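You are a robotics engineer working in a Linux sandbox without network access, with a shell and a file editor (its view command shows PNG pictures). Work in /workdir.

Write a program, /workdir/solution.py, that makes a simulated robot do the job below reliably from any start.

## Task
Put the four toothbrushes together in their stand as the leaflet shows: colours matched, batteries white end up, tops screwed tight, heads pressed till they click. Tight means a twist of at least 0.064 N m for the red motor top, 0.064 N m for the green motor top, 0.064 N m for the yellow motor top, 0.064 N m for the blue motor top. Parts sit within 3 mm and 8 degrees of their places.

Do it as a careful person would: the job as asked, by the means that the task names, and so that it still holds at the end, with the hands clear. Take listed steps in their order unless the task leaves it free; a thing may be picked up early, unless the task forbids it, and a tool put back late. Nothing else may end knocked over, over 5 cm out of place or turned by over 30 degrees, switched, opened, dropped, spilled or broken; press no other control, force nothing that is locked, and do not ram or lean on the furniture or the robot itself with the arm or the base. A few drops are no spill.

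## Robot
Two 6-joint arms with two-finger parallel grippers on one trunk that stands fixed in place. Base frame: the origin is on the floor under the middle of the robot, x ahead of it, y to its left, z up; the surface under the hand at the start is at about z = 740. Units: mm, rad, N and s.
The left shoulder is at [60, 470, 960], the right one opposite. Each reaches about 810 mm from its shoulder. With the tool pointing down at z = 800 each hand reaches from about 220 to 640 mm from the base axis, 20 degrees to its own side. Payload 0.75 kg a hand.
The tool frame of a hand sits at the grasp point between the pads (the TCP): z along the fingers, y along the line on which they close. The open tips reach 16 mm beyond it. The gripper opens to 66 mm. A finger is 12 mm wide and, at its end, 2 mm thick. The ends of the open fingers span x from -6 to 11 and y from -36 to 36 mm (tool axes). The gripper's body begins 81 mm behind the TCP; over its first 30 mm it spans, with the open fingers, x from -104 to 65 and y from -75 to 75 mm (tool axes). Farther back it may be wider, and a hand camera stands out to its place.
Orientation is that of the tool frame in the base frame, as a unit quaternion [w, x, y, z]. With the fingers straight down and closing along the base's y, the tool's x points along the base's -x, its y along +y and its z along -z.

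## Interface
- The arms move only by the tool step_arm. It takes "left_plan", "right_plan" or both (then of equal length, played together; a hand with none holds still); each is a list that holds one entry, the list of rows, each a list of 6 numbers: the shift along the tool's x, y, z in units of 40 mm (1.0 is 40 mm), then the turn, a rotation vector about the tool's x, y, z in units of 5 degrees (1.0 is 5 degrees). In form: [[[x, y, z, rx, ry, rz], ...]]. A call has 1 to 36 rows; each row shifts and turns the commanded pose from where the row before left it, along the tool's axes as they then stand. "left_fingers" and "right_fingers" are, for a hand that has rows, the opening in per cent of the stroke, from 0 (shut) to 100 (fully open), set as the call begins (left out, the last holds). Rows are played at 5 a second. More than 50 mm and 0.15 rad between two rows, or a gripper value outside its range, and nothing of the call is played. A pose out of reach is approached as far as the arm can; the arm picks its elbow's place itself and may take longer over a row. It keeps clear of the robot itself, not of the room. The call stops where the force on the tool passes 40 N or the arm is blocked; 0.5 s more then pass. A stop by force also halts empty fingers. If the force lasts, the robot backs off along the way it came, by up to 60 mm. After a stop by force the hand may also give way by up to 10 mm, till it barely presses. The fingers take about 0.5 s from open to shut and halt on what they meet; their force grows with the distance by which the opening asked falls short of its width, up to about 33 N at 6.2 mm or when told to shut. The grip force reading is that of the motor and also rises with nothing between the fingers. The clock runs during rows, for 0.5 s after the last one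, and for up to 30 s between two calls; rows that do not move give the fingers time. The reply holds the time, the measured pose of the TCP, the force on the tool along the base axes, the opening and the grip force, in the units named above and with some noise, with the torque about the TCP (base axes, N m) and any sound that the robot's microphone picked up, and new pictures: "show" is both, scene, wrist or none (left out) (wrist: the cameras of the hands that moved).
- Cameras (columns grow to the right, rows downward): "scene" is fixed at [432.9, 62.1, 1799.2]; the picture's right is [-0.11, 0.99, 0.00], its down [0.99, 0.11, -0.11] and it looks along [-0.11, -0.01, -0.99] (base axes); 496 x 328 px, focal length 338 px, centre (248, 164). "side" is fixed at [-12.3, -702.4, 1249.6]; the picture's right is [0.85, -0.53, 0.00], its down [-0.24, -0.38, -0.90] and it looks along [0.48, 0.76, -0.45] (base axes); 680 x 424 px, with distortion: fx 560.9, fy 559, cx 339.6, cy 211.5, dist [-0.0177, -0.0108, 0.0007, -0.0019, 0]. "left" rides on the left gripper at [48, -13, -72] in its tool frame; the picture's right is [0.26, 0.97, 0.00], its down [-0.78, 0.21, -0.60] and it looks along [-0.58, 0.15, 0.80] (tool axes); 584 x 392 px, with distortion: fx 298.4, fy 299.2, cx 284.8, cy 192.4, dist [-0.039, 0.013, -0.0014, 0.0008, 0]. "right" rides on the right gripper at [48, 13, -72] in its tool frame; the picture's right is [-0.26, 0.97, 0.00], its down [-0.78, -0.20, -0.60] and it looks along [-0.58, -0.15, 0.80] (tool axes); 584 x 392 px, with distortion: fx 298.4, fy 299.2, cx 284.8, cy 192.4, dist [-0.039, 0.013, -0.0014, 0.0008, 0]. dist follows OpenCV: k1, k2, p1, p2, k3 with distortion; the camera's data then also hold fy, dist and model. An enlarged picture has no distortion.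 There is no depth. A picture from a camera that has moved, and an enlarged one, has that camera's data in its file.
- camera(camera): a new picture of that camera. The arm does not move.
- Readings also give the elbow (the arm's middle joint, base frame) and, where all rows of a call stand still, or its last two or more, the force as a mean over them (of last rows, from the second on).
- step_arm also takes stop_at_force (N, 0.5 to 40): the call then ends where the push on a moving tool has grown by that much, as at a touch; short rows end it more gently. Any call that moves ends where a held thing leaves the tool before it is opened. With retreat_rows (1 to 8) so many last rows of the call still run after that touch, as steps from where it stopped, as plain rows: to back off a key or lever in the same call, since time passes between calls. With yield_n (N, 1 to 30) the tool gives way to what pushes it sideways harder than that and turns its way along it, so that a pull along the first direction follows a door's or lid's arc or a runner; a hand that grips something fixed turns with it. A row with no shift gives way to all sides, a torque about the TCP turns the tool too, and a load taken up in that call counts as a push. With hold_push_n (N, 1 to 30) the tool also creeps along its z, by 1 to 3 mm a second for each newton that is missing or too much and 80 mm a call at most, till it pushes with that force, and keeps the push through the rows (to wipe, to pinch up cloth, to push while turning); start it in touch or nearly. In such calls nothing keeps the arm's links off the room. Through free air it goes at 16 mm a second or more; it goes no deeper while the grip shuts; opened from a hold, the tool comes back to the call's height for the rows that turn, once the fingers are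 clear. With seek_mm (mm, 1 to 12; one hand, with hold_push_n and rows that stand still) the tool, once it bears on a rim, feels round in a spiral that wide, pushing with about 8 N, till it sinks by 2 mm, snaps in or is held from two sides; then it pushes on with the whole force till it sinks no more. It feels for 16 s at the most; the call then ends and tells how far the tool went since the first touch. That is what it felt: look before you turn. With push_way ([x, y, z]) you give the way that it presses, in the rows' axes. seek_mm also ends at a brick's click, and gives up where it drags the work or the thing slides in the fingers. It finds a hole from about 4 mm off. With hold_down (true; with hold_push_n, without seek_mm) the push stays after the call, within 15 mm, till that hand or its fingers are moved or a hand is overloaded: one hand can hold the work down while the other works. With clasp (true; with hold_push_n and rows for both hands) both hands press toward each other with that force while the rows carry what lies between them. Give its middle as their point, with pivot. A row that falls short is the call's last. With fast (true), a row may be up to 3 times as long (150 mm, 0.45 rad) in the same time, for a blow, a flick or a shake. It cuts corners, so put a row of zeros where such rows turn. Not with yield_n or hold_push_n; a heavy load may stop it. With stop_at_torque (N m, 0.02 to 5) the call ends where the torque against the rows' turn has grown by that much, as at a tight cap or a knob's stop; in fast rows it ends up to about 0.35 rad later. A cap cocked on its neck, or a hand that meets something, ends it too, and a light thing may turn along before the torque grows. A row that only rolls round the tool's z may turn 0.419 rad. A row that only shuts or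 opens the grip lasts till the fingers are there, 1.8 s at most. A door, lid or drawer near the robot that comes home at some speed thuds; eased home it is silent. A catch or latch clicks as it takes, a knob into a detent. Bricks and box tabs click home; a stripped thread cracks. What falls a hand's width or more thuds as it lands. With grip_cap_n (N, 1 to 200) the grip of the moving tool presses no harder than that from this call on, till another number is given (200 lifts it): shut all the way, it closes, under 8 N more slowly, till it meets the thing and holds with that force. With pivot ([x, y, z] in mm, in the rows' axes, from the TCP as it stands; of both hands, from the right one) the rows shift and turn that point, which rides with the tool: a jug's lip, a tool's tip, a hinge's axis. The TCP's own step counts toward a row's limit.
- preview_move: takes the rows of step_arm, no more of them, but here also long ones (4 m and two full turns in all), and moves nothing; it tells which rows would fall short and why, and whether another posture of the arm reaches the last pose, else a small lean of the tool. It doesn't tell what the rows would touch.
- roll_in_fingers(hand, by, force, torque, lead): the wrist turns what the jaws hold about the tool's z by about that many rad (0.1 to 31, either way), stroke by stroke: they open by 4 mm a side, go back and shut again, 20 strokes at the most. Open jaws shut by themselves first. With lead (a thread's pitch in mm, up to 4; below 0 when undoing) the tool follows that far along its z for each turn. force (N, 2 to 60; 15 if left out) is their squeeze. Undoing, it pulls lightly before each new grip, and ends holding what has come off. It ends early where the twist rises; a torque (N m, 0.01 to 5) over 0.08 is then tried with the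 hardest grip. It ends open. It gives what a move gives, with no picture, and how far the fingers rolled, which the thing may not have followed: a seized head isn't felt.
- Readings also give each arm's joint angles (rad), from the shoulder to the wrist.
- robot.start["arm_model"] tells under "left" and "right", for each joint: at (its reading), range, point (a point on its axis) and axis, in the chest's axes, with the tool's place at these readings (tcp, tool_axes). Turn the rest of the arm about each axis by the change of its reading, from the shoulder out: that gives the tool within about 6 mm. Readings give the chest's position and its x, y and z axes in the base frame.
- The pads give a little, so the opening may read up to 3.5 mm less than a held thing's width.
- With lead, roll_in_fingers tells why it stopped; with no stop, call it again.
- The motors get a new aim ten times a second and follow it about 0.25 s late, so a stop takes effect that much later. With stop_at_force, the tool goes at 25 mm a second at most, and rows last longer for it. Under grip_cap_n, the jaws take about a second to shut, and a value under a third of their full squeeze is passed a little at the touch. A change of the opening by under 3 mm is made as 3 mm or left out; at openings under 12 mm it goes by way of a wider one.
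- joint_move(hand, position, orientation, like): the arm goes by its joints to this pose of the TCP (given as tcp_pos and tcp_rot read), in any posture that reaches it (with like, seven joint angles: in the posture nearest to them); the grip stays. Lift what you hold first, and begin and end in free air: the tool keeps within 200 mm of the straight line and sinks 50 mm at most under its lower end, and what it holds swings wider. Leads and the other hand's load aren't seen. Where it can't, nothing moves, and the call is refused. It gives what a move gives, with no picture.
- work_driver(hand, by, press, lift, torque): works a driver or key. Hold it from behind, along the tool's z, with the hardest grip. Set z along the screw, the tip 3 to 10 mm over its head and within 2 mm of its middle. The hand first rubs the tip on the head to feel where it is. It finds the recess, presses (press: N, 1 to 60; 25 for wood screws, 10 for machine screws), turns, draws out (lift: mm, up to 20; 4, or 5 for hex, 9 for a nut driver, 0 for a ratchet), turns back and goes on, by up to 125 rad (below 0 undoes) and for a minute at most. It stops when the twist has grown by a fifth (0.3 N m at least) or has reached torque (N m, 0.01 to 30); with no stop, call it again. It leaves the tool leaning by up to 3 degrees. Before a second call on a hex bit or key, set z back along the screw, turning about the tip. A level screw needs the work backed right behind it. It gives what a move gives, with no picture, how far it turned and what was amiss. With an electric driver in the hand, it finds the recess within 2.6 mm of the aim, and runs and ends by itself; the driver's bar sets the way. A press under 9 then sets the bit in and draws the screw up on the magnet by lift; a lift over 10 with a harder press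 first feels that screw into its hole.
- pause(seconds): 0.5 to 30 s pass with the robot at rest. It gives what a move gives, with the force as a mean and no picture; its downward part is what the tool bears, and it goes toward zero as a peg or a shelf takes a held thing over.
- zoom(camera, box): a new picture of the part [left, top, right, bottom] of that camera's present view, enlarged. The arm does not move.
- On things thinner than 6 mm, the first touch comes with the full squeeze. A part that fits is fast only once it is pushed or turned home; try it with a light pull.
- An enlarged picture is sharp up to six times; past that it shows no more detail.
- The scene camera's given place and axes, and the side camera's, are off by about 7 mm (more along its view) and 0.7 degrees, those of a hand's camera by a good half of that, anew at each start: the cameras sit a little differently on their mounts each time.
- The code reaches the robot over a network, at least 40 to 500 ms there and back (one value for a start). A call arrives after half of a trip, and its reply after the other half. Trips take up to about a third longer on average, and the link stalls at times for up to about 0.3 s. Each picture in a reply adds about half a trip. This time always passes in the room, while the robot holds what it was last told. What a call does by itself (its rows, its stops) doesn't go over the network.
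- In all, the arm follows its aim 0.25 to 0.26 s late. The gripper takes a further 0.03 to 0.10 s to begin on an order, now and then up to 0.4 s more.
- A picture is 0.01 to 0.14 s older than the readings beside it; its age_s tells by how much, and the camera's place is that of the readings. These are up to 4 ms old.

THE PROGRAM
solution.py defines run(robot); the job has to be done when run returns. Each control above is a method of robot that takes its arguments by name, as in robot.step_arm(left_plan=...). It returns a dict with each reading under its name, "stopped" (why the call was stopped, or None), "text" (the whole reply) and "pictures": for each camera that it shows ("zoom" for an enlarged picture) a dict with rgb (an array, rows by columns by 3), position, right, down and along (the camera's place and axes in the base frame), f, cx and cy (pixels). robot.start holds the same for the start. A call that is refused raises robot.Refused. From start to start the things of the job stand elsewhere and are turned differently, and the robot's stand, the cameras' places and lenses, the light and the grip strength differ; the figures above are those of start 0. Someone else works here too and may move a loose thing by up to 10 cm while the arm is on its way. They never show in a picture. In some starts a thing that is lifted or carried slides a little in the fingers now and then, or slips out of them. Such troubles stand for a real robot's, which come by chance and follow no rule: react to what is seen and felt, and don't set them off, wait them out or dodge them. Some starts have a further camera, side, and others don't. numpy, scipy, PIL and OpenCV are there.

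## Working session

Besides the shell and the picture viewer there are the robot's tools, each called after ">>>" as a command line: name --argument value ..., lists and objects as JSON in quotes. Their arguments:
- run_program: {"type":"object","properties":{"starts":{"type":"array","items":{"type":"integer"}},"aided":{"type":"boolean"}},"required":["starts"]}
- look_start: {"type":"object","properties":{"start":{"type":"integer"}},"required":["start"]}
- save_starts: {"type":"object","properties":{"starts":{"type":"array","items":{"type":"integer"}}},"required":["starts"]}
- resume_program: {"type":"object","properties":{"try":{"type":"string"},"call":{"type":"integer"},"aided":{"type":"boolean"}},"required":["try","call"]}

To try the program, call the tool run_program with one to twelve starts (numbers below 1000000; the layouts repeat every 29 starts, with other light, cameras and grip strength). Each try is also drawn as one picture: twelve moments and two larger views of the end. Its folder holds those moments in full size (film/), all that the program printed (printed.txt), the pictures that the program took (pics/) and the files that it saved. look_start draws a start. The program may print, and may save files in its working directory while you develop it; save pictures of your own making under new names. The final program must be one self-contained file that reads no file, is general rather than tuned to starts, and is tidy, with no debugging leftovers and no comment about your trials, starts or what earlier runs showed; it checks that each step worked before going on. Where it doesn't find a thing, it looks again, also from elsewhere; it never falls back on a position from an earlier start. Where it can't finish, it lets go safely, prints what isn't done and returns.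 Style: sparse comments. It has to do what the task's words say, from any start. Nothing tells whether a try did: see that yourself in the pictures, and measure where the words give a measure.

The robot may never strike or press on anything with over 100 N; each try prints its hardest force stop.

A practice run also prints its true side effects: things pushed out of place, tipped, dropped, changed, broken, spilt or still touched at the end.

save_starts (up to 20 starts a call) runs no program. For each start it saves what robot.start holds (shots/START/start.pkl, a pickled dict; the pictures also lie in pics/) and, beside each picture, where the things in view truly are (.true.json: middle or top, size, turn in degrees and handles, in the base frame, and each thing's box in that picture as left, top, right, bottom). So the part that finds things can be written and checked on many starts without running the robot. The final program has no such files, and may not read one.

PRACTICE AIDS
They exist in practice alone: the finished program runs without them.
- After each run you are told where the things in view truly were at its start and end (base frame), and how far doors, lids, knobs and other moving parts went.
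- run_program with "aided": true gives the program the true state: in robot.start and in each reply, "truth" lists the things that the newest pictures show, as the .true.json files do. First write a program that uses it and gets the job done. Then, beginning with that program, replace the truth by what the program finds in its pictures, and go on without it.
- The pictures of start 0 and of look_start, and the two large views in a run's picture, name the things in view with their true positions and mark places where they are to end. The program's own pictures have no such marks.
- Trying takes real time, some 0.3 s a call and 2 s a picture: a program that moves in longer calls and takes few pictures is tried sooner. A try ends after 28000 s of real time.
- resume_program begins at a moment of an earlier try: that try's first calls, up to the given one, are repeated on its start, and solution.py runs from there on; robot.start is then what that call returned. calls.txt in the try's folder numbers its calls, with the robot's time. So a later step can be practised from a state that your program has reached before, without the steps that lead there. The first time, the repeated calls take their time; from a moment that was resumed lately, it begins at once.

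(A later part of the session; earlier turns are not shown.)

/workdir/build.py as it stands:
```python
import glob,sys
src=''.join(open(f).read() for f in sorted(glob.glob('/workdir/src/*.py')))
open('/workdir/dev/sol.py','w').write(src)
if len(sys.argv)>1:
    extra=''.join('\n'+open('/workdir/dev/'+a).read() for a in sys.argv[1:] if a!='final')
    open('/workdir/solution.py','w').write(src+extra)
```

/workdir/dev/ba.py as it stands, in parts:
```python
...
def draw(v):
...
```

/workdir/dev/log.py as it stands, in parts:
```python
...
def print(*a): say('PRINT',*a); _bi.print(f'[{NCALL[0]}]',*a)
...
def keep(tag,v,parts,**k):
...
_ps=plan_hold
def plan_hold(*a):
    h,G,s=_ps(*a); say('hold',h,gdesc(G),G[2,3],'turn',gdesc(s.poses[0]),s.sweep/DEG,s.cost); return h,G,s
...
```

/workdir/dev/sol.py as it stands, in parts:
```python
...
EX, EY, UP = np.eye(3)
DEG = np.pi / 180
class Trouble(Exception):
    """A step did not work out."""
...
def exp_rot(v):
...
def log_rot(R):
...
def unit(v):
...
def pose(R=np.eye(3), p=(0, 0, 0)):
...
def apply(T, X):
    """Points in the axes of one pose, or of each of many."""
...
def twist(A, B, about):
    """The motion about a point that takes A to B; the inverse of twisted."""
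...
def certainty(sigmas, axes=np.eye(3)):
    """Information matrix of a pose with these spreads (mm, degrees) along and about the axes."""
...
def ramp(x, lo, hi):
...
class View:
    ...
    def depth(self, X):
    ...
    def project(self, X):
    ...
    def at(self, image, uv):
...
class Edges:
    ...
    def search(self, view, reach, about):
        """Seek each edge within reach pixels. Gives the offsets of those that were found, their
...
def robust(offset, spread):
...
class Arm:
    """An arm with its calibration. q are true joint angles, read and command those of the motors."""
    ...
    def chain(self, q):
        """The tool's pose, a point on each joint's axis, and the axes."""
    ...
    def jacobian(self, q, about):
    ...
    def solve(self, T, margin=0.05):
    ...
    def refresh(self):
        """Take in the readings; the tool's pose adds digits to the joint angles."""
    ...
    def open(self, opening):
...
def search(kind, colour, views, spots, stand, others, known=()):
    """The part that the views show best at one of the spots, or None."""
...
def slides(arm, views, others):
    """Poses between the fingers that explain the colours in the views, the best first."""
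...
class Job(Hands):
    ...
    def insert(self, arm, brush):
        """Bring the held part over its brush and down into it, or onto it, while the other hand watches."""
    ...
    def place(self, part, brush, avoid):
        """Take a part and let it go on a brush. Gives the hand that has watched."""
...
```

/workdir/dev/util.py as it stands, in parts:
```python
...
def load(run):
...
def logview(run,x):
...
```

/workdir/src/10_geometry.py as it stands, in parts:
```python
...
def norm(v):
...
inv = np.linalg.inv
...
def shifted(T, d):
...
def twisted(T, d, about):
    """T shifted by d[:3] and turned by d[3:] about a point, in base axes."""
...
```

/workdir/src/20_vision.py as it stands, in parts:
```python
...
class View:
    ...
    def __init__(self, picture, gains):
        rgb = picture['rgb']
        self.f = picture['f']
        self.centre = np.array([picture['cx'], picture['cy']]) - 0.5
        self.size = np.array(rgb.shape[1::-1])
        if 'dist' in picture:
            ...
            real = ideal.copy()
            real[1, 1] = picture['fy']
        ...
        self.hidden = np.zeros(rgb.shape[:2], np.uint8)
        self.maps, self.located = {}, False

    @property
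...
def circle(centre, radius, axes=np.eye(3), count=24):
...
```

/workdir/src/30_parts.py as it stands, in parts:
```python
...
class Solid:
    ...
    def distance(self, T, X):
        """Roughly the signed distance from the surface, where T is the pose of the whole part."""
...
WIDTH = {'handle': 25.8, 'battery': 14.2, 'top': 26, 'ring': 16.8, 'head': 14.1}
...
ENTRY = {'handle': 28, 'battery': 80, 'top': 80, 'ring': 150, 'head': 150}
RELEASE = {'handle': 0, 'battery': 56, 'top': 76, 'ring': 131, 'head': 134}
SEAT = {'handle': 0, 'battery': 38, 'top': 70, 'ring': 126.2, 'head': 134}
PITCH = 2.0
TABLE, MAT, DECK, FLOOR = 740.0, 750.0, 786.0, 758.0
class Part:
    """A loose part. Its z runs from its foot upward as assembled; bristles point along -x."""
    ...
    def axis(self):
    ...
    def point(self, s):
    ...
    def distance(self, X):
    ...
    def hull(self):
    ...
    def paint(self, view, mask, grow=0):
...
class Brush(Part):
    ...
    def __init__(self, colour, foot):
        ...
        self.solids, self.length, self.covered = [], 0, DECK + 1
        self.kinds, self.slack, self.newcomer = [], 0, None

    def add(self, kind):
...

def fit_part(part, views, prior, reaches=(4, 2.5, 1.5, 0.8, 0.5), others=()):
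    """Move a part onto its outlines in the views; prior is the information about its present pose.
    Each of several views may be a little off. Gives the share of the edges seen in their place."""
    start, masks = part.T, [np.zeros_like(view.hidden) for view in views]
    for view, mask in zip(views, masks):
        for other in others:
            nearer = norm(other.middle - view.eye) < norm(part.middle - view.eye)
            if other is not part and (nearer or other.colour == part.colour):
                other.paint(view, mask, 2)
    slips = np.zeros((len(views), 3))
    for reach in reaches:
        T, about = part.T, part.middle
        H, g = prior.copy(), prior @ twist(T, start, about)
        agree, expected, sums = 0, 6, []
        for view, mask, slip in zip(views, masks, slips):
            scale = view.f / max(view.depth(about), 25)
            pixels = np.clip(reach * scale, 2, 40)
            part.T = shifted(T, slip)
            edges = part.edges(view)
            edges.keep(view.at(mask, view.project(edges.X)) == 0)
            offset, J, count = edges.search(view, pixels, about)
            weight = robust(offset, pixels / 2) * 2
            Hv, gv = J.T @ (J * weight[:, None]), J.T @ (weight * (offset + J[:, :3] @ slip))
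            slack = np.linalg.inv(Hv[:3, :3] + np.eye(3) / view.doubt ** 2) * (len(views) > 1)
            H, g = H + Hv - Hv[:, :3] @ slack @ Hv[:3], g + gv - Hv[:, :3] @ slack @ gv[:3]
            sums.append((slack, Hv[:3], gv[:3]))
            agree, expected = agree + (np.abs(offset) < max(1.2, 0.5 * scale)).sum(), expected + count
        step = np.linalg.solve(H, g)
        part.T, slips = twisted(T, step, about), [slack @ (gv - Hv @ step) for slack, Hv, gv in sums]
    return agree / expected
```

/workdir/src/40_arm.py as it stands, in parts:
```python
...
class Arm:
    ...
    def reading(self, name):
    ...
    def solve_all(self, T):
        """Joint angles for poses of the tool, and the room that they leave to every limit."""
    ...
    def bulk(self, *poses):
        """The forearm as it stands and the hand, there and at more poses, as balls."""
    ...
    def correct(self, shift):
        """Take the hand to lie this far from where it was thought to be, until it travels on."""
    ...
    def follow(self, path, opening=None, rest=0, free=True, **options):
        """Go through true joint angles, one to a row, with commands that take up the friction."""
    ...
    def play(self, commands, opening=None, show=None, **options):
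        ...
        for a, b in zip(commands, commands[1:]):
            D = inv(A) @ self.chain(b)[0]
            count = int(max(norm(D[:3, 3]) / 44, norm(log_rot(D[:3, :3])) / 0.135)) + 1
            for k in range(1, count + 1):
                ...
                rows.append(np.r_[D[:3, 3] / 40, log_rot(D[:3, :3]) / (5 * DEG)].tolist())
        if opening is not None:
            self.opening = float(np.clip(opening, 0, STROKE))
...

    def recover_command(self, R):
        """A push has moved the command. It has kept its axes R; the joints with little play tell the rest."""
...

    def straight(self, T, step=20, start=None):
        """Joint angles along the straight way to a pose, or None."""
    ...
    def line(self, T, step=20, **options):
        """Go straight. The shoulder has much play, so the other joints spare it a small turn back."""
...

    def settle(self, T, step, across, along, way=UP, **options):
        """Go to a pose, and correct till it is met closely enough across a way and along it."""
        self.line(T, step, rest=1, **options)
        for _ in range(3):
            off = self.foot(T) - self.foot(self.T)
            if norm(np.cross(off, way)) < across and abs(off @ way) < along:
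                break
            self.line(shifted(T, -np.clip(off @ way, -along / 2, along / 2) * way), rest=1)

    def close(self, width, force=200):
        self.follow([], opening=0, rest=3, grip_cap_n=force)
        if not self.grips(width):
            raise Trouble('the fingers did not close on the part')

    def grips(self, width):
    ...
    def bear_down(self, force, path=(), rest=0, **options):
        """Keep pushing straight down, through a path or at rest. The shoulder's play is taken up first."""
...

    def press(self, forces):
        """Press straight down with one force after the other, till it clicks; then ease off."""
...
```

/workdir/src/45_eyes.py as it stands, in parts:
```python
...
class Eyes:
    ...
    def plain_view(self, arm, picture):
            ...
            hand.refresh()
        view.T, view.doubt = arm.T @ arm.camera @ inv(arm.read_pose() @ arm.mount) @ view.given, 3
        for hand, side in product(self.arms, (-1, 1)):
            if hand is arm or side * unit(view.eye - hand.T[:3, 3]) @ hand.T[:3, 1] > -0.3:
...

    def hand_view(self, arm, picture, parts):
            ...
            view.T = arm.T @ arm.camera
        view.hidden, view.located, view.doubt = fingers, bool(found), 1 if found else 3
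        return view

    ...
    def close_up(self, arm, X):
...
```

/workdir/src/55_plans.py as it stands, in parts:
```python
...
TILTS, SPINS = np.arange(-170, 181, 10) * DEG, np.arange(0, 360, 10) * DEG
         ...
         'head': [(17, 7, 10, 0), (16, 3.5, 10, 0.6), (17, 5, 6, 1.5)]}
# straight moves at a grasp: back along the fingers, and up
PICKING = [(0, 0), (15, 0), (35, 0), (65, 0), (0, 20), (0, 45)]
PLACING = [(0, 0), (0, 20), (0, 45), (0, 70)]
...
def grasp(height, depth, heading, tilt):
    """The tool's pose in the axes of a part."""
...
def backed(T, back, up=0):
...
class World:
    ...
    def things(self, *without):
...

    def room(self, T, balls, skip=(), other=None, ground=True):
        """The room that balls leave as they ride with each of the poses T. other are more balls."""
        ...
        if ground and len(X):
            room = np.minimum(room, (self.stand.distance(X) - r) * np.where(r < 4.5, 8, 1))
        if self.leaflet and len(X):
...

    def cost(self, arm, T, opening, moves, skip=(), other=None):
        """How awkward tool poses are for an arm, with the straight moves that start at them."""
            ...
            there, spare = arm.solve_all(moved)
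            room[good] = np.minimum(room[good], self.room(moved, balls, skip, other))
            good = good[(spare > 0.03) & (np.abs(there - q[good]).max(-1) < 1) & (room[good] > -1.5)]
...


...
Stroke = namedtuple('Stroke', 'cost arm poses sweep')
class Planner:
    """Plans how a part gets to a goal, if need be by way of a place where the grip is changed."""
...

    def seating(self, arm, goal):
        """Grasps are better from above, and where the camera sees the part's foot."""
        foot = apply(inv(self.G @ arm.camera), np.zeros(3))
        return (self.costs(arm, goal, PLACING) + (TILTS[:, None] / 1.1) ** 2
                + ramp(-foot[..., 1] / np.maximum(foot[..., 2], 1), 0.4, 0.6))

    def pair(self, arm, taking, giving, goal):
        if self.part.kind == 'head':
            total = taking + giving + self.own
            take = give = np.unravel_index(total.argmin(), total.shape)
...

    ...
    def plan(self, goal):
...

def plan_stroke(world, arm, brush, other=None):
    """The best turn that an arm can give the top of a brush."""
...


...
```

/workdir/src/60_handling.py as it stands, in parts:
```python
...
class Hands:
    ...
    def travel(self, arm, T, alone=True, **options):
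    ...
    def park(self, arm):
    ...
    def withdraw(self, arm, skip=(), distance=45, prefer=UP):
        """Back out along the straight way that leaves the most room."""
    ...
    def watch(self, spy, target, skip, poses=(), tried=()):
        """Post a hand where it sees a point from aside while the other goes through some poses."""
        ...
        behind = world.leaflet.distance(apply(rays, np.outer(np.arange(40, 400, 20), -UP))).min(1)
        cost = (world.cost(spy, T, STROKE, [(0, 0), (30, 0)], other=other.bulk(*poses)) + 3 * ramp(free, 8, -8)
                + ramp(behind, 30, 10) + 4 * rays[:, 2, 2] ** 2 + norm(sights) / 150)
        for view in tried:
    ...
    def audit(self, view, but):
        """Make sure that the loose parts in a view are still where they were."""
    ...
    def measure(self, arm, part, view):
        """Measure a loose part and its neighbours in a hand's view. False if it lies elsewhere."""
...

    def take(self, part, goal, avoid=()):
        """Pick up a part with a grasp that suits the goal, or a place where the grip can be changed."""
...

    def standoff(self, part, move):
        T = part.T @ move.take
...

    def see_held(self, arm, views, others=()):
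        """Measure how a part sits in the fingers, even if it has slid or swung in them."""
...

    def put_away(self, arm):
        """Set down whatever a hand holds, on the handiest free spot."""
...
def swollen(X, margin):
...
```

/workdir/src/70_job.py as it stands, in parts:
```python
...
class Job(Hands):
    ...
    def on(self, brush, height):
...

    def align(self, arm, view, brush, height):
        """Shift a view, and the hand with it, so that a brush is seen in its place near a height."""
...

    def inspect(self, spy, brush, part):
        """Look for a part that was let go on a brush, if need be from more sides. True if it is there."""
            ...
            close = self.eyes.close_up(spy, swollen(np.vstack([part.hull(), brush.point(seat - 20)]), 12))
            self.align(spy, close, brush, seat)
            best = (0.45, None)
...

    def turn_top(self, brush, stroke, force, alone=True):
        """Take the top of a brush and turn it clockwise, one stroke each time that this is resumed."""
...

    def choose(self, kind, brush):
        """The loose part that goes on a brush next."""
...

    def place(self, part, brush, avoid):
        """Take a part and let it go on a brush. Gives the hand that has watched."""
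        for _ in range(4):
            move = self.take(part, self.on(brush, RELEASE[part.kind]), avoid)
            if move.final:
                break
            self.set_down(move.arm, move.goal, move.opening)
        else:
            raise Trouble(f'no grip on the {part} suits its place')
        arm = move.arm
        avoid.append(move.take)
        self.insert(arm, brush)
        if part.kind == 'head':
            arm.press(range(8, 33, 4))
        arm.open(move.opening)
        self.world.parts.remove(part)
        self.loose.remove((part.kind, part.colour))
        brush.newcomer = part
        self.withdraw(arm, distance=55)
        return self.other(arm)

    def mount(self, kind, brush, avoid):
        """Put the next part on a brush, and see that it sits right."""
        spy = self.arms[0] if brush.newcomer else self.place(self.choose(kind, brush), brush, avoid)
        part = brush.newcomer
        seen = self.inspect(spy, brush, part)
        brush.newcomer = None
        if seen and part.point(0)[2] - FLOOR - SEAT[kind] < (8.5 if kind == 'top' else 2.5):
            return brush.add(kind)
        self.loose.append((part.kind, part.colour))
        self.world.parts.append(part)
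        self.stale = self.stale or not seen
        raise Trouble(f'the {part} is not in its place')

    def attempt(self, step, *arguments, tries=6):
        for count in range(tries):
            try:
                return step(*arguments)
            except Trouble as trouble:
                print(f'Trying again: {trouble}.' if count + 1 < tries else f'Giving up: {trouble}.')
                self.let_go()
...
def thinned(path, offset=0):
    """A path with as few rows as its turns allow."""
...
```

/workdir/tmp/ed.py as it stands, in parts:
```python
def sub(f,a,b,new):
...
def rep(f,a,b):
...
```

```bash
cd /workdir && grep -h " settle \[" runs/030_start[506]/log.txt | python3 -c "
import sys,re,numpy as np,collections
E=[];N=[]
for l in sys.stdin:
    m=re.search(r'settle \[(.*)\] n (\d) bend (.*)',l); e=np.array(m[1].split(),float)
    if np.abs(e).max()<20: E.append(e);N.append(int(m[2]))
E=np.array(E);N=np.array(N); print(collections.Counter(N)); h=np.hypot(*E[:,:2].T); print(np.percentile(h,[50,80,90,95,99]),np.percentile(h[N==4],[50,80,90,95,99]))
"; cat > tmp/a.py <<'EOF'
import sys; sys.path.insert(0,'dev')
from util import *
class Lk: readings=pickle.load(open('shots/0/start.pkl','rb'))
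def show(run,side,a,b):
    arm=Arm(Lk,side); prev=None
    for x in load('runs/'+run):
        if x['kind']=='call' and a<=x['n']<=b and 'left_tcp_pos' in x['r']:
            Lk.readings=x['r']; arm.refresh(); rows=np.array(x['kw'].get(side+'_plan',[[[0]*6]])[0])
            if prev is not None:
                T=arm.chain(prev)[0]; A=T
                for r in rows: A=A@pose(exp_rot(r[3:]*5*DEG),r[:3]*40)
                dq=np.linalg.solve(arm.jacobian(prev,T[:3,3]),twist(T,A,T[:3,3]))
                print(x['n'],len(rows),'dcmd',(dq*1e3).round().astype(int),'dread',((arm.read-prev)*1e3).round().astype(int),'dp',(arm.chain(arm.read)[0]-T)[:3,3].round(1))
            prev=arm.read
    print('q',arm.read)
show('030_start6','left',196,202); show('030_start5','right',249,255); show('030_start5','left',437,443); show('030_start0','left',384,390)
for run in('030_start5','030_start0'):
    for x in load('runs/'+run):
        if x['kind']=='fit' and x['tag']=='measure' and x['parts'][0].kind=='head':
            T=x['parts'][0].T; print(x['n'],round(np.degrees(np.arctan2(T[1,0],T[0,0])),1),end='; ')
    print([np.degrees(np.arctan2(x['world'].stand.T[1,0],1)) for x in load('runs/'+run) if x['kind']=='world'][:1])
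EOF
python3 tmp/a.py
```

```text
Counter({np.int64(1): 132, np.int64(2): 66, np.int64(4): 47, np.int64(3): 37})
[0.72111026 1.13137085 1.39601471 1.48660687 3.31284006] [0.94339811 1.6667008  2.76055879 3.41261806 4.8336139 ]
197 4 dcmd [ -8  44   3 -13 -55  14] dread [-12  47  -7   0 -39  10] dp [  5.4   1.  -22.1]
198 2 dcmd [  6   0   9   0   0 -10] dread [  0   0   6  -3 -14  -5] dp [ 0.2 -0.8 -1.3]
199 2 dcmd [ 2  0  2 11  2  9] dread [ 4  3  0 10  9  5] dp [-4.2  0.7 -1.9]
200 2 dcmd [ -5   0 -19 -15   4  -8] dread [  0   0 -15 -14   6  -5] dp [ 4.  -3.1  4.2]
201 4 dcmd [ -2  15  23  11 -30   9] dread [  0  11  12   2 -28   9] dp [-1.2  0.4 -8.6]
202 2 dcmd [-1  0  0  2 16 -9] dread [ 0  0  4  2  6 -5] dp [-1.1  2.5 -1.2]
q [ 1.14  0.8   1.37 -0.22  0.91  1.27]Traceback (most recent call last):
  File "/workdir/tmp/a.py", line 16, in <module>
    show('030_start6','left',196,202); show('030_start5','right',249,255); show('030_start5','left',437,443); show('030_start0','left',384,390)
                                       ~~~~^^^^^^^^^^^^^^^^^^^^^^^^^^^^^^
  File "/workdir/tmp/a.py", line 5, in show
    arm=Arm(Lk,side); prev=None
  File "/workdir/dev/sol.py", line 701, in __init__
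    model = start['arm_model'][side]
            ~~~~~^^^^^^^^^^^^^
KeyError: 'arm_model'
```

```bash
cd /workdir && sed -i "s/    arm=Arm(Lk,side); prev=None/    Lk.readings=pickle.load(open('shots\/0\/start.pkl','rb')); arm=Arm(Lk,side); prev=None/" tmp/a.py && python3 tmp/a.py | tail -n +8
```

```text
251 2 dcmd [-3  0  0  0  1  0] dread [ 0  0  7  0 -4  0] dp [-0.6 -0.7 -1.9]
252 2 dcmd [-1  0  0  0 -3  0] dread [ 0  1  0  4 -5  0] dp [ 0.3  0.9 -0.3]
253 2 dcmd [  0   0   0 -14  12   0] dread [-1  0  9 -8 -2  0] dp [ 0.2 -2.8 -2.9]
254 3 dcmd [  0   0  28  15 -44   1] dread [  0  -1  21   5 -38   0] dp [ 0.7  2.1 -4.7]
255 7 dcmd [0 0 0 0 0 0] dread [-1  0  0  6  2 -2] dp [-0.8  0.1 -0.1]
q [ 0.87  0.72  1.1  -0.01  1.11  0.01]
439 2 dcmd [ -2   0 -20   0  11  -1] dread [ -1   2 -10   0   9   0] dp [ 1.1 -0.3  1.9]
440 2 dcmd [-1  0  0  0  4 -1] dread [-1  1 -2  0  0  0] dp [ 0.7  0.1 -0.1]
441 2 dcmd [ 0  0  0  0  4 -1] dread [-1  0  0  0  0  0] dp [ 0.2  0.3 -0.1]
442 4 dcmd [  0  -1  36   0 -37  -3] dread [  0   0  25   4 -30  -5] dp [-1.1  0.4 -7.2]
443 7 dcmd [0 0 0 0 0 0] dread [0 0 1 0 0 0] dp [-0.1  0.2 -0.1]
q [0.76 0.66 1.19 0.09 1.21 2.27]
386 2 dcmd [ -1   0  18 -12   4   0] dread [-2  2  4 -8  9 -3] dp [-2.6  1.2 -1.2]
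387 2 dcmd [  0   0 -19  11  -7   2] dread [-1  0 -2 10 -3 -2] dp [2.8 0.2 0.7]
388 2 dcmd [  0   0  -1 -11   0   3] dread [ -1   0  -5 -16  -2   7] dp [-0.8 -0.  -0.7]
389 4 dcmd [  3  21   0  14   4 -18] dread [ 3 14 -2  9 -1 -9] dp [ 0.  -0.7 -5.9]
390 7 dcmd [0 0 0 0 0 0] dread [ 2  7 -4  7  3 -3] dp [ 0.6 -0.7 -1.3]
q [ 0.4   0.81  1.81  1.95  1.38 -2.62]
696 0.7; 715 12.4; 717 12.3; 730 12.4; 743 12.4; 756 12.3; 769 12.3; [np.float64(0.6151912938326956)]
812 0.2; 842 0.0; 867 -51.4; 893 0.1; 917 -49.7; 948 1.1; 1041 -0.1; [np.float64(0.047673590938866625)]
```

```bash
cd /workdir && cat > tmp/a.py <<'EOF'
import sys; sys.path.insert(0,'dev')
from util import *
for run in('030_start5','030_start0','030_start6'):
    last={};out=[]
    for x in load('runs/'+run):
        if x['kind']=='call':
            for t in x['r'].get('truth') or []:
                c=np.array(t['centre'])
                if 'handle' in t['name'] and abs(c[2]-798)<1 and t['tilt']==0 or 'handle' not in t['name'] and 'top' not in t['name'] and 'ring' not in t['name'] and 'batt' not in t['name'] and 'head' not in t['name']:
                    k=t['name'].split()[0]
                    if k not in last or np.abs(c-last[k]).max()>1.5: out.append(f"{x['n']}:{k}{c[:2].astype(int)}"); last[k]=c
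    print(run,*out)
EOF
python3 tmp/a.py; python3 - <<'EOF'
import pickle,collections
C=collections.Counter()
import json,glob
for s in range(29):
    seen={}
    for f in glob.glob(f'/workdir/shots/{s}/pics/*.true.json'):
        d=json.load(open(f)); d=d if isinstance(d,list) else d.get('things',d)
        for t in d:
            if isinstance(t,dict) and 'tilt' in t: seen[(t['name'],tuple(t['centre']))]=t['tilt']
    for (n,c),t in seen.items(): C[n.split()[-1],round(t/30)*30]+=1
print(sorted(C.items()))
EOF
```

```text
030_start5 63:blue[433 -34] 86:red[433 152] 109:green[432  89] 132:yellow[434  28] 313:blue[435 -35] 319:green[434  89] 319:yellow[436  28] 372:red[435 150] 399:red[435 152] 419:red[434 150] 446:green[436  88] 454:green[435  90] 464:green[437  89] 472:green[435  90] 481:green[437  88] 494:green[437  90] 498:blue[437 -36] 500:yellow[438  27] 503:green[435  89] 554:red[436 150] 587:green[437  89]
030_start0 63:blue[434 -86] 87:red[433 100] 123:green[434  38] 144:yellow[433 -24] 303:red[434 102] 314:blue[434 -84] 352:blue[435 -86] 391:red[434 100] 400:red[434 102] 417:red[436 100] 425:yellow[435 -23] 426:green[436  38] 462:red[435 102] 486:green[434  38] 508:green[434  40] 518:green[436  38] 528:green[434  38] 547:green[436  39] 694:yellow[437 -23]
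030_start6 63:blue[484 -86] 91:red[482 101] 112:green[484  39] 141:yellow[483 -23] 307:blue[482 -86] 325:blue[484 -84] 350:blue[484 -86] 380:red[484 101] 475:red[486 101] 505:green[486  38] 540:yellow[485 -24] 571:blue[486 -87] 615:green[487  40]
[(('battery', 0), 99), (('battery', 90), 17), (('handle', 0), 108), (('handle', 90), 8), (('head', 0), 58), (('ring', 0), 101), (('ring', 30), 1), (('ring', 60), 4), (('ring', 90), 5), (('ring', 180), 3), (('top', 0), 13), (('top', 90), 46), (('top', 120), 1)]
```

```bash
cd /workdir && cp -r src tmp/src_030 && cat src/10_geometry.py | sed -n 1,121p | grep -n "def \|^[A-Z]" | tr '\n' ' '; cat tmp/ed.py; cat > tmp/e1.py <<'EOF'
import sys; sys.path.insert(0,'/workdir/tmp')
from ed import *
P='src/30_parts.py'
sub(P,"def fit_part(","NOTHING_AFTER","") if False else None
s=open('/workdir/'+P).read()
s=s[:s.index('def fit_part(')]+'''def fit_part(part, views, prior, reaches=(4, 2.5, 1.5, 0.8, 0.5), others=()):
    """Move a part onto its outlines in the views; prior is the information about its present pose.
    Outlines may swell a little and each of several views may slip. Gives the share of the edges in place."""
    start, masks = part.T, [np.zeros_like(view.hidden) for view in views]
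    for view, mask in zip(views, masks):
        for other in others:
            nearer = norm(other.middle - view.eye) < norm(part.middle - view.eye)
            if other is not part and (nearer or other.colour == part.colour):
                other.paint(view, mask, 2)
    errors = np.zeros((len(views), 4))
    for reach in reaches:
        T, about = part.T, part.middle
        H, g = prior.copy(), prior @ twist(T, start, about)
        counts, sums = [], []
        for view, mask, error in zip(views, masks, errors):
            scale = view.f / max(view.depth(about), 25)
            pixels = np.clip(reach * scale, 2, 40)
            part.T = shifted(T, error[:3])
            edges = part.edges(view)
            edges.keep(view.at(mask, view.project(edges.X)) == 0)
            offset, J, count = edges.search(view, pixels, about)
            J = np.c_[J, J[:, :3], norm(J[:, :3])]
            left = offset - J[:, 9] * error[3]
            weight = robust(left, pixels / 2) * 2
            Hv, gv = J.T @ (J * weight[:, None]), J.T @ (weight * (left + J[:, 6:] @ error))
            spread = np.array([view.doubt if len(views) > 1 else 1e-4] * 3 + [0.02])
            slack = np.linalg.inv(Hv[6:, 6:] + np.diag(spread ** -2))
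            H, g = H + Hv[:6, :6] - Hv[:6, 6:] @ slack @ Hv[6:, :6], g + gv[:6] - Hv[:6, 6:] @ slack @ gv[6:]
            sums.append((slack, Hv[6:, :6], gv[6:]))
            counts.append(((np.abs(left) < max(1.2, 0.5 * scale)).sum(), count))
        step = np.linalg.solve(H, g)
        part.T, errors = twisted(T, step, about), [slack @ (gv - Hv @ step) for slack, Hv, gv in sums]
    for view, error, (agree, expected) in zip(views, errors, counts):
        view.slip, view.share = error[:3], agree / (expected + 6)
    agree, expected = np.sum(counts, 0)
    return agree / (expected + 6)
'''
open('/workdir/'+P,'w').write(s)
rep(P,"'ring': 131, 'head': 134}","'ring': 131, 'head': 135.3}")
rep(P,"'ring': 126.2, 'head': 134}","'ring': 126.4, 'head': 135.3}")
EOF
python3 tmp/e1.py; grep -n "SEAT =\|RELEASE =" src/30_parts.py
```

```text
3:The stand serves as the calibration target for arms and cameras. Parts are found by colour and 16:EX, EY, UP = np.eye(3) 17:DEG = np.pi / 180 26:def rot(a, i, j): 35:def rot_x(a): 39:def rot_y(a): 43:def rot_z(a): 47:def exp_rot(v): 51:def log_rot(R): 55:def norm(v): 59:def unit(v): 64:def dot(a, b): 68:def pose(R=np.eye(3), p=(0, 0, 0)): 77:def apply(T, X): 83:def placed(T, balls): 87:def shifted(T, d): 91:def twisted(T, d, about): 97:def twist(A, B, about): 102:def turn_onto(a, b): 110:def angle(a, b): 114:def certainty(sigmas, axes=np.eye(3)): 120:def ramp(x, lo, hi): def sub(f,a,b,new):
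    f='/workdir/'+f; s=open(f).read(); i=s.index(a); j=s.index(b,i) if b else len(s); open(f,'w').write(s[:i]+new+s[j:])
def rep(f,a,b):
    f='/workdir/'+f; s=open(f).read(); assert s.count(a)==1,(f,a,s.count(a)); open(f,'w').write(s.replace(a,b))
99:RELEASE = {'handle': 0, 'battery': 56, 'top': 76, 'ring': 131, 'head': 135.3}
100:SEAT = {'handle': 0, 'battery': 38, 'top': 70, 'ring': 126.4, 'head': 135.3}
```

```bash
cd /workdir && sed -i 's/\] \* 3 + \[0.02\])/] * 3 + [SWELL])/' src/30_parts.py && sed -i 's/^PITCH = 2.0/PITCH, SWELL = 2.0, 0.02/' src/30_parts.py && python3 build.py log.py && export OMP_NUM_THREADS=1 OPENBLAS_NUM_THREADS=1 && cat > tmp/a.py <<'EOF'
import sys; sys.path.insert(0,'dev')
from util import *
import collections
R=collections.defaultdict(list); rng=np.random.default_rng(0)
for run in('runs/030_start5','runs/030_start0','runs/030_start6'):
    F=[x for x in load(run) if x['kind']=='fit' and x['tag']=='held']
    for a,b in zip(F,F[1:]):
        if a['n']!=b['n']: continue
        vs=[logview(run,a),logview(run,b)]; p=a['parts'][0]; oth=a['parts'][1:]
        vs.sort(key=lambda v:norm(v.eye-p.middle))
        if vs[0].f<400: continue
        sol.SWELL=0.1
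        for v in vs: v.doubt=.2
        q=copy(p); fit_part(q,vs,certainty([3,3,3,3,3,3]),others=oth)
        if min(v.share for v in vs)<.5: continue
        ray=unit(q.point(0)-vs[0].eye); row=[]
        for sw in(1e-3,0.01,0.02,0.05,0.2):
            sol.SWELL=sw; t=copy(q); t.T=shifted(q.T,2*ray)
            fit_part(t,vs[:1],certainty([1.5,1.5,1.5,2,2,2]),others=oth); row.append((t.point(0)-q.point(0))@ray)
        R[p.kind].append(row)
for k,v in R.items(): v=np.array(v); print(k,len(v),'mean',v.mean(0),'sd',v.std(0))
EOF
time python3 tmp/a.py
```

```text
handle 10 mean [-0.13 -0.14 -0.1   0.17  1.71] sd [0.7  0.7  0.68 0.61 1.01]
battery 13 mean [0.48 0.52 0.42 0.57 1.09] sd [0.95 0.96 0.88 0.91 1.43]
top 9 mean [-0.07  0.01  0.34  0.54  0.73] sd [1.02 0.89 0.71 0.62 0.82]
ring 8 mean [1.99 2.14 2.2  2.18 1.86] sd [1.76 1.97 1.82 1.13 1.26]
head 1 mean [-1.65 -1.65 -1.65 -1.65 -1.49] sd [0. 0. 0. 0. 0.]
real	0m8.958s
user	0m8.528s
sys	0m0.183s
```

```bash
cd /workdir && cat > tmp/e2.py <<'EOF'
import sys; sys.path.insert(0,'/workdir/tmp')
from ed import *
P='src/30_parts.py'
rep(P,"[SWELL])","[0.04])"); rep(P,"PITCH, SWELL = 2.0, 0.02","PITCH = 2.0")
V='src/20_vision.py'
rep(V,"        self.maps, self.located = {}, False\n","        self.maps, self.slip, self.share = {}, np.zeros(3), 0\n")
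E='src/45_eyes.py'
rep(E,"view.hidden, view.located, view.doubt = fingers, bool(found), 1 if found else 3","view.hidden, view.doubt = fingers, 0.8 if found else 2.5")
rep(E,"@ view.given, 3\n","@ view.given, 0.8\n")

A='src/40_arm.py'
sub(A,"            D = inv(A) @ self.chain(b)[0]\n","        if opening is not None:",'''            D, roll = inv(A) @ self.chain(b)[0], (a == b)[:5].all()
            count = int(max(norm(D[:3, 3]) / 44, norm(log_rot(D[:3, :3])) / (0.4 if roll else 0.135))) + 1
            for k in range(1, count + 1):
                B = self.chain(a + (b - a) * k / count)[0]
                D, A = inv(A) @ B, B
                rows.append(np.r_[D[:3, 3] / 40, log_rot(D[:3, :3]) / (5 * DEG)].round(9).tolist())
''')
sub(A,"    def settle(self","    def close(self",'''    def settle(self, T, step, across, along, way=UP, **options):
        """Go to a pose, and correct till it is met closely enough across a way and along it."""
        self.line(T, step, rest=1, **options)
        for _ in range(3):
            off = self.foot(T) - self.foot(self.T)
            if norm(np.cross(off, way)) < across and abs(off @ way) < along:
                break
            self.line(shifted(T, -np.clip(off @ way, -along / 2, along / 2) * way), rest=1)
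        if norm(self.foot(T) - self.foot(self.T)) > along + 6:
            raise Trouble(f'the {self.side} hand does not get to its place')

''')

L='src/55_plans.py'
rep(L,'''    def room(self, T, balls''','''    def fixtures(self, X):
        """The distance from the wall at the table's left end and from the robot's platform and bases."""
        x, y, z = np.moveaxis(X, -1, 0)
        return np.min([590 - apply(inv(self.stand.T), X)[..., 1], np.maximum(x - 200, z - 845),
                       np.maximum(np.hypot(x - 60, np.abs(y) - 470) - 105, z - 1000)], 0)

    def room(self, T, balls''')
rep(L,"            room = np.minimum(room, (self.stand.distance(X) - r) * np.where(r < 4.5, 8, 1))",
      "            room = np.min([room, (self.stand.distance(X) - r) * np.where(r < 4.5, 8, 1), self.fixtures(X) - r], 0)")
rep(L,"    def cost(self, arm, T, opening, moves, skip=(), other=None):","    def cost(self, arm, T, opening, moves, skip=(), other=None, margin=0):")
rep(L,"self.room(moved, balls, skip, other))","self.room(moved, balls, skip, other) - margin)")
sub(L,"    def seating(self","    def pair(self",'''    def seating(self, arm, goal):
        """Grasps are better from above, and where the camera sees the part's foot."""
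        camera = self.G @ arm.camera
        foot = apply(inv(camera), np.zeros(3))
        return (self.costs(arm, goal, PLACING) + (TILTS[:, None] / 1.1) ** 2
                + ramp(-foot[..., 1] / np.maximum(foot[..., 2], 1), 0.4, 0.6)
                + 1.5 * ramp(unit(camera[..., :3, 3])[..., 2], 0.96, 0.99))

''')
sub(L,"def plan_stroke(","def plan_hold(",'''def plan_draw(world, arm, goal):
    """The way along which a held part is best drawn into its entry, and its lean for that.
    The shoulder should not have to rise while it pushes."""
    ways, best = circle(0, 1, count=12)[0], (np.inf, EX, 0 * EX)
    upright = arm.solve_all(goal @ inv(arm.hold))[0]
    for way, share in product(ways, (1, 0.6)):
        lean = share * LEAN[arm.held.kind] * np.cross(UP, way)
        start, end = (twisted(goal, np.r_[d * way, lean], goal[:3, 3]) @ inv(arm.hold) for d in (-2, 4))
        shoulder = [arm.solve_all(start)[0][1], arm.solve_all(end)[0][1], upright[1]]
        cost = (world.cost(arm, end, arm.reading('gripper_width'), PLACING[:2], [arm.held])
                + np.maximum(-np.diff(shoulder), 0) @ [300, 100] - 5 * share)
        best = min(best, (cost, way, lean), key=lambda option: option[0])
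    return best[1:]


def plan_stroke(world, arm, brush, other=None):
    """The best turn that an arm can give the top of a brush: long if it works alone, else short."""
    headings, tilts = np.arange(0, -360, -5) * DEG, np.arange(-30, 91, 6) * DEG
    G = grasp(SEAT['top'] + 33, 9, headings, tilts[:, None])
    T = pose(p=brush.foot) @ G
    costs = world.cost(arm, T, WIDTH['top'] + 10, [(0, 0), (25, 0), (60, 0)], [brush], other)
    best = Stroke(np.inf, arm, None, 0)
    for poses, cost, q in zip(G, costs, arm.solve_all(T)[0]):
        cost = np.where(np.abs(q - np.roll(q, 1, 0)).max(1) < 0.45, cost, np.inf)
        for count in (4, 6, 10, 13, 19, 25, 31, 37, 46, 56, 61)[:None if other is None else 3]:
            spans = (np.arange(len(cost))[:, None] + np.arange(count)) % len(cost)
            total = cost[spans].max(1) + (140 if other is None else 25) / (count - 1)
            if total.min() < best.cost:
                best = Stroke(total.min(), arm, poses[spans[total.argmin()]], (count - 1) * 5 * DEG)
    return best


''')
rep(L,"# straight moves at a grasp","# a part is drawn into its entry with a lean, so that its low edge catches the far side\nLEAN = {'handle': 7 * DEG, 'battery': 10 * DEG, 'top': -7 * DEG, 'ring': 0, 'head': 0}\n# straight moves at a grasp")

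H='src/60_handling.py'
rep(H,"other=other.bulk(*poses)) + 3 * ramp(free, 8, -8)\n                + ramp(behind, 30, 10) + 4 * rays[:, 2, 2] ** 2 + norm(sights) / 150)",
      "other=other.bulk(*poses), margin=6)\n                + 3 * ramp(free, 8, -8) + ramp(behind, 30, 10) + 12 * (rays[:, 2, 2] - 0.36) ** 2 + norm(sights) / 150)")
sub(H,"    def take(self","    def standoff(",'''    def grip(self, part, goal, avoid):
        """Close a hand on a part with a grasp that suits the goal, or a place where the grip can be changed."""
        move = Planner(self.world, self.arms, part, avoid).plan(goal)
        for attempt in range(5):
            arm = move.arm
            view = self.view(arm, self.travel(arm, self.standoff(part, move), opening=move.opening,
                                              rest=2, show='wrist'))
            measured = self.measure(arm, part, view)
            move = Planner(self.world, [arm] if attempt > 1 and measured else self.arms, part, avoid).plan(goal)
            way = twist(arm.T, self.standoff(part, move), arm.T[:3, 3])
            if measured and move.arm is arm and norm(way[:3]) < 35 and norm(way[3:]) < 25 * DEG:
                break
        else:
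            raise Trouble(f'no grasp of the {part} was settled on')
        T = part.T @ move.take
        avoid.append(move.take)
        if norm(way[:3]) > 4 or norm(way[3:]) > 3 * DEG:
            arm.settle(backed(self.standoff(part, move), -10), 10, 3.5, 9, T[:3, 2], opening=move.opening)
        arm.settle(backed(T, 8), 10, 1.2, 3, T[:3, 2], opening=move.opening)
        arm.settle(T, 4, 1.5, 1.5)
        arm.close(WIDTH[part.kind])
        arm.held, arm.hold = part, shifted(inv(move.give), apply(inv(arm.T), T[:3, 3]) * [1, 0, 1])
        arm.refresh()
        return move

''')
sub(H,"    def see_held(","    def put_away(",'''    def see_held(self, arm, own, second=None, others=()):
        """Measure how a part sits in the fingers, even if it has slid or swung in them. False if it is not seen."""
        part, best = arm.held, (0, arm.held.T)
        if arm.reading('gripper_width') < 2:
            raise Trouble(f'the {part} has slipped out')

        def fit(T, views, play):
            trial, spread = Part(part.kind, part.colour, T), np.linalg.inv(certainty(play, arm.T[:3, :3]))
            spread[3:, 3:] += np.outer(trial.axis, trial.axis) * (12 * DEG) ** 2
            return fit_part(trial, views, np.linalg.inv(spread), others=others), trial.T

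        best = fit(part.T, [own], [1.5, 0.8, 1.5, 1.5, 4, 1.5])
        for T in slides(arm, [own] + [second] * bool(second), others) if best[0] < 0.6 else ():
            share, T = fit(T, [own], [3, 0.8, 3, 1.5, 8, 1.5])
            if share > best[0] + 0.06:
                best = (share, T)
        seen, T = best[0] > 0.35, best[1]
        if second:
            both = fit(T if seen else part.T, [own, second], [2.5, 1, 2.5, 1.5, 4, 1.5])[1]
            if second.share > 0.4 and own.share > best[0] - 0.15:
                seen, T = True, shifted(both, second.slip)
                arm.correct(second.slip - own.slip)
        if seen:
            arm.hold = inv(arm.T) @ T
            arm.refresh()
        return seen

    def set_down(self, arm, goal, opening):
        part = arm.held
        reply = self.travel(arm, shifted(goal @ inv(arm.hold), 40 * UP), rest=2, show='wrist')
        view = self.view(arm, reply)
        self.audit(view, part)
        self.see_held(arm, view)
        self.see_held(arm, self.eyes.close_up(arm, swollen(part.hull(), 10)))
        T = goal @ inv(arm.hold)
        arm.line(shifted(T, 25 * UP), 8)
        arm.line(shifted(T, 3 * UP), 6)
        arm.bear_down(1.5, rest=6)
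        arm.open(opening)
        part.T = shifted(goal, (part.middle - apply(goal, part.length / 2 * UP)) * [1, 1, 0])
        self.withdraw(arm, prefer=-arm.T[:3, 2])

''')

J='src/70_job.py'
sub(J,"    def align(self","    def inspect(",'''    def align(self, views, brush, height):
        """Shift the views of some hands, and the hands, so that a brush is seen in its place near a height."""
        def fit(chosen):
            trial = copy(brush)
            trial.covered = max(brush.covered, FLOOR + min(height, SEAT['ring']) - 45)
            share = fit_part(trial, chosen, certainty([2.5, 2.5, 0.3 if len(chosen) > 1 else 1.5] + [0.01] * 3),
                             (6, 4, 2.5, 1.5, 0.8, 0.5), self.world.things(brush))
            return share, trial.point(height) - brush.point(height)

        fits = {view: fit([view]) for view in views.values() if brush.solids}
        good = [view for view in fits if fits[view][0] > 0.48]
        if good:
            moved = (fit(good) if len(good) > 1 else fits[good[0]])[1]
            for arm, view in views.items():
                shift = -moved - view.slip if view in good else -moved * [0.7, 0.7, 0]
                view.T, view.doubt = shifted(view.T, shift), 0.2 if view in good else 1.5
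                arm.correct(shift)

    def sight(self, arm, brush, views=None):
        """Measure where the held part is over a brush, in a view of each hand."""
        part = arm.held
        X = np.vstack([swollen(part.hull(), 5), circle(brush.point(ENTRY[part.kind] - 25), 17)[0]])
        views = views or {hand: self.eyes.close_up(hand, X) for hand in self.arms}
        self.align(views, brush, ENTRY[part.kind])
        return self.see_held(arm, views[arm], views[self.other(arm)], [brush] if brush.solids else [])

    def insert(self, arm, brush):
        """Bring the held part over its brush and down into it, or onto it, while the other hand watches."""
        part, spy = arm.held, self.other(arm)
        kind, entry = part.kind, ENTRY[part.kind]
        enough, clear = entry - {'top': 2.4, 'head': 2.5, 'handle': 24}.get(kind, 12), max(brush.length - entry, 0)
        fall = 4 + int(entry - min(RELEASE[kind], entry - 3)) // 3

        def over(gap, aside=0 * EX, lean=0 * EX):
            T = self.on(brush, entry + gap)
            return twisted(T, np.r_[aside, lean], T[:3, 3]) @ inv(arm.hold)

        def height():
            return part.point(0)[2] - FLOOR

        self.travel(arm, over(clear + 26))
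        seen = self.watch(spy, brush.point(entry + 5), [brush, part], [over(clear + 7), over(RELEASE[kind] - entry)])
        seen = self.sight(arm, brush, {spy: seen, arm: self.view(arm)})
        if self.world.cost(arm, over(0), arm.reading('gripper_width'), PLACING[:2], [part]) == np.inf:
            raise Trouble(f'the {part} has slid too far in the fingers')
        way, lean = plan_draw(self.world, arm, self.on(brush, entry))
        aside, beyond = -1.8 * way * lean.any(), way * (5 if brush.solids else 1.5)
        for attempt in range(5):
            if lean.any() or abs(height() - entry - clear - 22) > 8 or norm((part.point(0) - brush.foot)[:2]) > 6:
                arm.line(over(clear + 20, lean=lean), 6)
            arm.line(over(clear + 8, lean=lean), 4, rest=2)
            if not self.sight(arm, brush) and not seen:
                raise Trouble(f'the {part} is not seen in the fingers')
            arm.settle(over(clear / 2 + 3.5, aside * (1 - clear / 20), lean), 2.5, 1 if lean.any() else 0.7, 2)
            arm.line(over(-1.5, aside, lean), 2, free=False)
            if lean.any():
                arm.draw([over(-1, beyond, lean), over(-1, beyond / 2), over(-1)], fall)
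            else:
                arm.bear_down(2.5, rest=fall)
            if height() > enough:
                arm.bear_down(4, rest=3, seek_mm=3)
            if height() < enough and kind == 'top':
                self.sight(arm, brush)
            if height() < enough:
                return
            arm.line(shifted(arm.T, (entry + clear + 22 - height()) * UP), 6)
        raise Trouble(f'the {part} does not go in')

''')
rep(J,"            self.align(spy, close, brush, seat)","            self.align({spy: close}, brush, seat)")
sub(J,"    def turn_top(","    def choose(",'''    def turn_top(self, brush, stroke, alone):
        """Take the top of a brush and turn it clockwise, one stroke each time that this is resumed."""
        arm, opening = stroke.arm, WIDTH['top'] + 10
        poses = pose(p=brush.foot) @ stroke.poses
        view = self.view(arm, self.travel(arm, backed(poses[0], 60), alone, opening=opening, rest=2, show='wrist'))
        self.align({arm: view}, brush, SEAT['top'])
        arm.settle(backed(poses[0], 38), 10, 2.5, 9, poses[0][:3, 2])
        path = list(arm.solve_all(poses)[0])
        while True:
            arm.settle(poses[0], 10, 1.5, 4)
            arm.close(WIDTH['top'], 200 if alone else 15)
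            if alone:
                arm.bear_down(3, thinned(path, arm.q - path[0]))
            else:
                arm.follow(thinned(path, arm.q - path[0]), rest=1, free=False)
            arm.open(opening)
            yield stroke.sweep
            arm.follow(thinned(path[::-1]))

    def run_down(self, brush):
        """Screw a top down with one hand; at the end the handle turns along."""
        stroke = min((plan_stroke(self.world, arm, brush) for arm in self.arms), key=by_cost)
        if stroke.poses is not None:
            turned = 0
            for sweep in self.turn_top(brush, stroke, True):
                turned += sweep
                if turned > 6.3 * np.pi:
                    break
            self.withdraw(stroke.arm, distance=55, prefer=-stroke.arm.T[:3, 2])
        brush.slack = 1

    def tighten(self, brush):
        """Hold the handle and turn the top till it sinks no more and the fingers slip on it."""
        holder, hold, stroke = plan_hold(self.world, self.arms, brush)
        T = pose(p=brush.foot) @ hold
        view = self.view(holder, self.travel(holder, backed(T, 55), opening=WIDTH['handle'] + 8, rest=2, show='wrist'))
        self.align({holder: view}, brush, SEAT['top'])
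        holder.settle(backed(T, 22), 10, 1.5, 3, T[:3, 2])
        holder.settle(T, 8, 1.2, 2.5, T[:3, 2])
        holder.close(WIDTH['handle'])
        top = Part('top', brush.colour, self.on(brush, SEAT['top']))
        before, turned, total = self.top_height(holder, top), 0, 0
        for sweep in self.turn_top(brush, stroke, False):
            turned, total = turned + sweep, total + sweep
            if turned > 80 * DEG:
                now = self.top_height(holder, top)
                tight = before - now < 0.45 * PITCH * turned / (2 * np.pi) and holder.grips(WIDTH['handle'])
                before, turned = now, 0
                if tight or total > 8 * np.pi:
                    break
        self.withdraw(stroke.arm, distance=55, prefer=-stroke.arm.T[:3, 2])
        self.park(stroke.arm)
        holder.open(WIDTH['handle'] + 8)
        self.withdraw(holder, distance=55, prefer=-holder.T[:3, 2])
        if top.point(0)[2] > FLOOR + SEAT['top'] + 3.5:
            self.run_down(brush)
            raise Trouble(f'the {top} had not caught its thread')
        if not tight:
            raise Trouble(f'the {top} is not tight')
        brush.slack = 0

    def top_height(self, holder, top):
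        """The height of the top's foot over the fingers that hold the handle."""
        close = self.eyes.close_up(holder, swollen(top.hull()[:64], 10))
        if fit_part(top, [close], certainty([1, 1, 4, 0.5, 0.5, 1]), (6, 3, 1.5, 0.8, 0.5)) < 0.25:
            raise Trouble(f'the {top} is not seen')
        return (top.point(0) - holder.T[:3, 3]) @ top.axis

''')
sub(J,"    def place(self","    def attempt(",'''    def place(self, part, brush, avoid):
        """Take a part and let it go on a brush. Gives the hand that is free to watch."""
        goal = self.on(brush, RELEASE[part.kind])
        for _ in range(4):
            move = self.grip(part, goal, avoid)
            arm = move.arm
            if part.kind == 'head' and norm(part.point(0) - goal[:3, 3]) < 12 and part.axis[2] > 0.98:
                # a head that is on the shaft would lift the brush, so it is put right where it is
                arm.line(pose(goal[:3, :3], part.point(0)) @ inv(arm.hold), rest=1, free=False)
                break
            self.withdraw(arm)
            if move.final:
                self.insert(arm, brush)
                break
            self.set_down(arm, move.goal, move.opening)
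            avoid.pop()
        else:
            raise Trouble(f'no grip on the {part} suits its place')
        brush.clicked = part.kind == 'head' and (arm.press(range(8, 37, 4)) or brush.clicked)
        arm.open(move.opening)
        self.world.parts.remove(part)
        self.loose.remove((part.kind, part.colour))
        brush.newcomer = part
        self.withdraw(arm, distance=55)
        return self.other(arm)

    def mount(self, kind, brush, avoid):
        """Put the next part on a brush, and see that it sits right."""
        spy = self.arms[0] if brush.newcomer else self.place(self.choose(kind, brush), brush, avoid)
        part = brush.newcomer
        seen = self.inspect(spy, brush, part)
        brush.newcomer = None
        off = twist(self.on(brush, SEAT[kind]), part.T, part.point(0))
        if kind == 'head':
            right = brush.clicked and (not seen or off[2] < 4 and abs(off[5]) < 5.5 * DEG)
        else:
            right = seen and off[2] < (8.5 if kind == 'top' else 3)
        if right:
            return brush.add(kind)
        self.loose.append((part.kind, part.colour))
        self.world.parts.append(part)
        self.stale = self.stale or not seen
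        raise Trouble(f'the {part} is not in its place')

''')
rep(P,"self.kinds, self.slack, self.newcomer = [], 0, None","self.kinds, self.slack, self.newcomer, self.clicked = [], 0, None, False")
rep(A,'''    def recover_command(''','''    def recover_command(''')
rep(A,'''    def press(self, forces):''','''    def draw(self, poses, rest):
        """Go through some poses while bearing down lightly, and go on bearing down."""
        path, start = [], self.T
        for T in poses:
            T = shifted(T, (self.foot(self.T) - self.foot(T))[2] * UP)
            leg, start = self.straight(T, 1.6, start), T
            if leg is None:
                raise Trouble('the straight way is out of reach')
            path += leg
        path = np.array(path)
        path[:, 1] = np.maximum.accumulate(np.maximum(path[:, 1], self.q[1]))
        self.bear_down(2.5, [self.q] * 2 + list(path), rest)

    def press(self, forces):''')
EOF
python3 tmp/e2.py && grep -n "located" src/*.py dev/log.py dev/util.py | cut -c1-150
```

```text
dev/log.py:45:    rec('view',file=v.file,side=arm.side,T=v.T,pred=pred,located=v.located,gains=v.gains,tool=arm.T,read=arm.read,width=arm.reading('gri
dev/log.py:46:    say('view',v.file[5:-4],'innov' if v.located else 'unlocated',*([d[:3],'nudge',arm.nudge] if v.located else []))
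```

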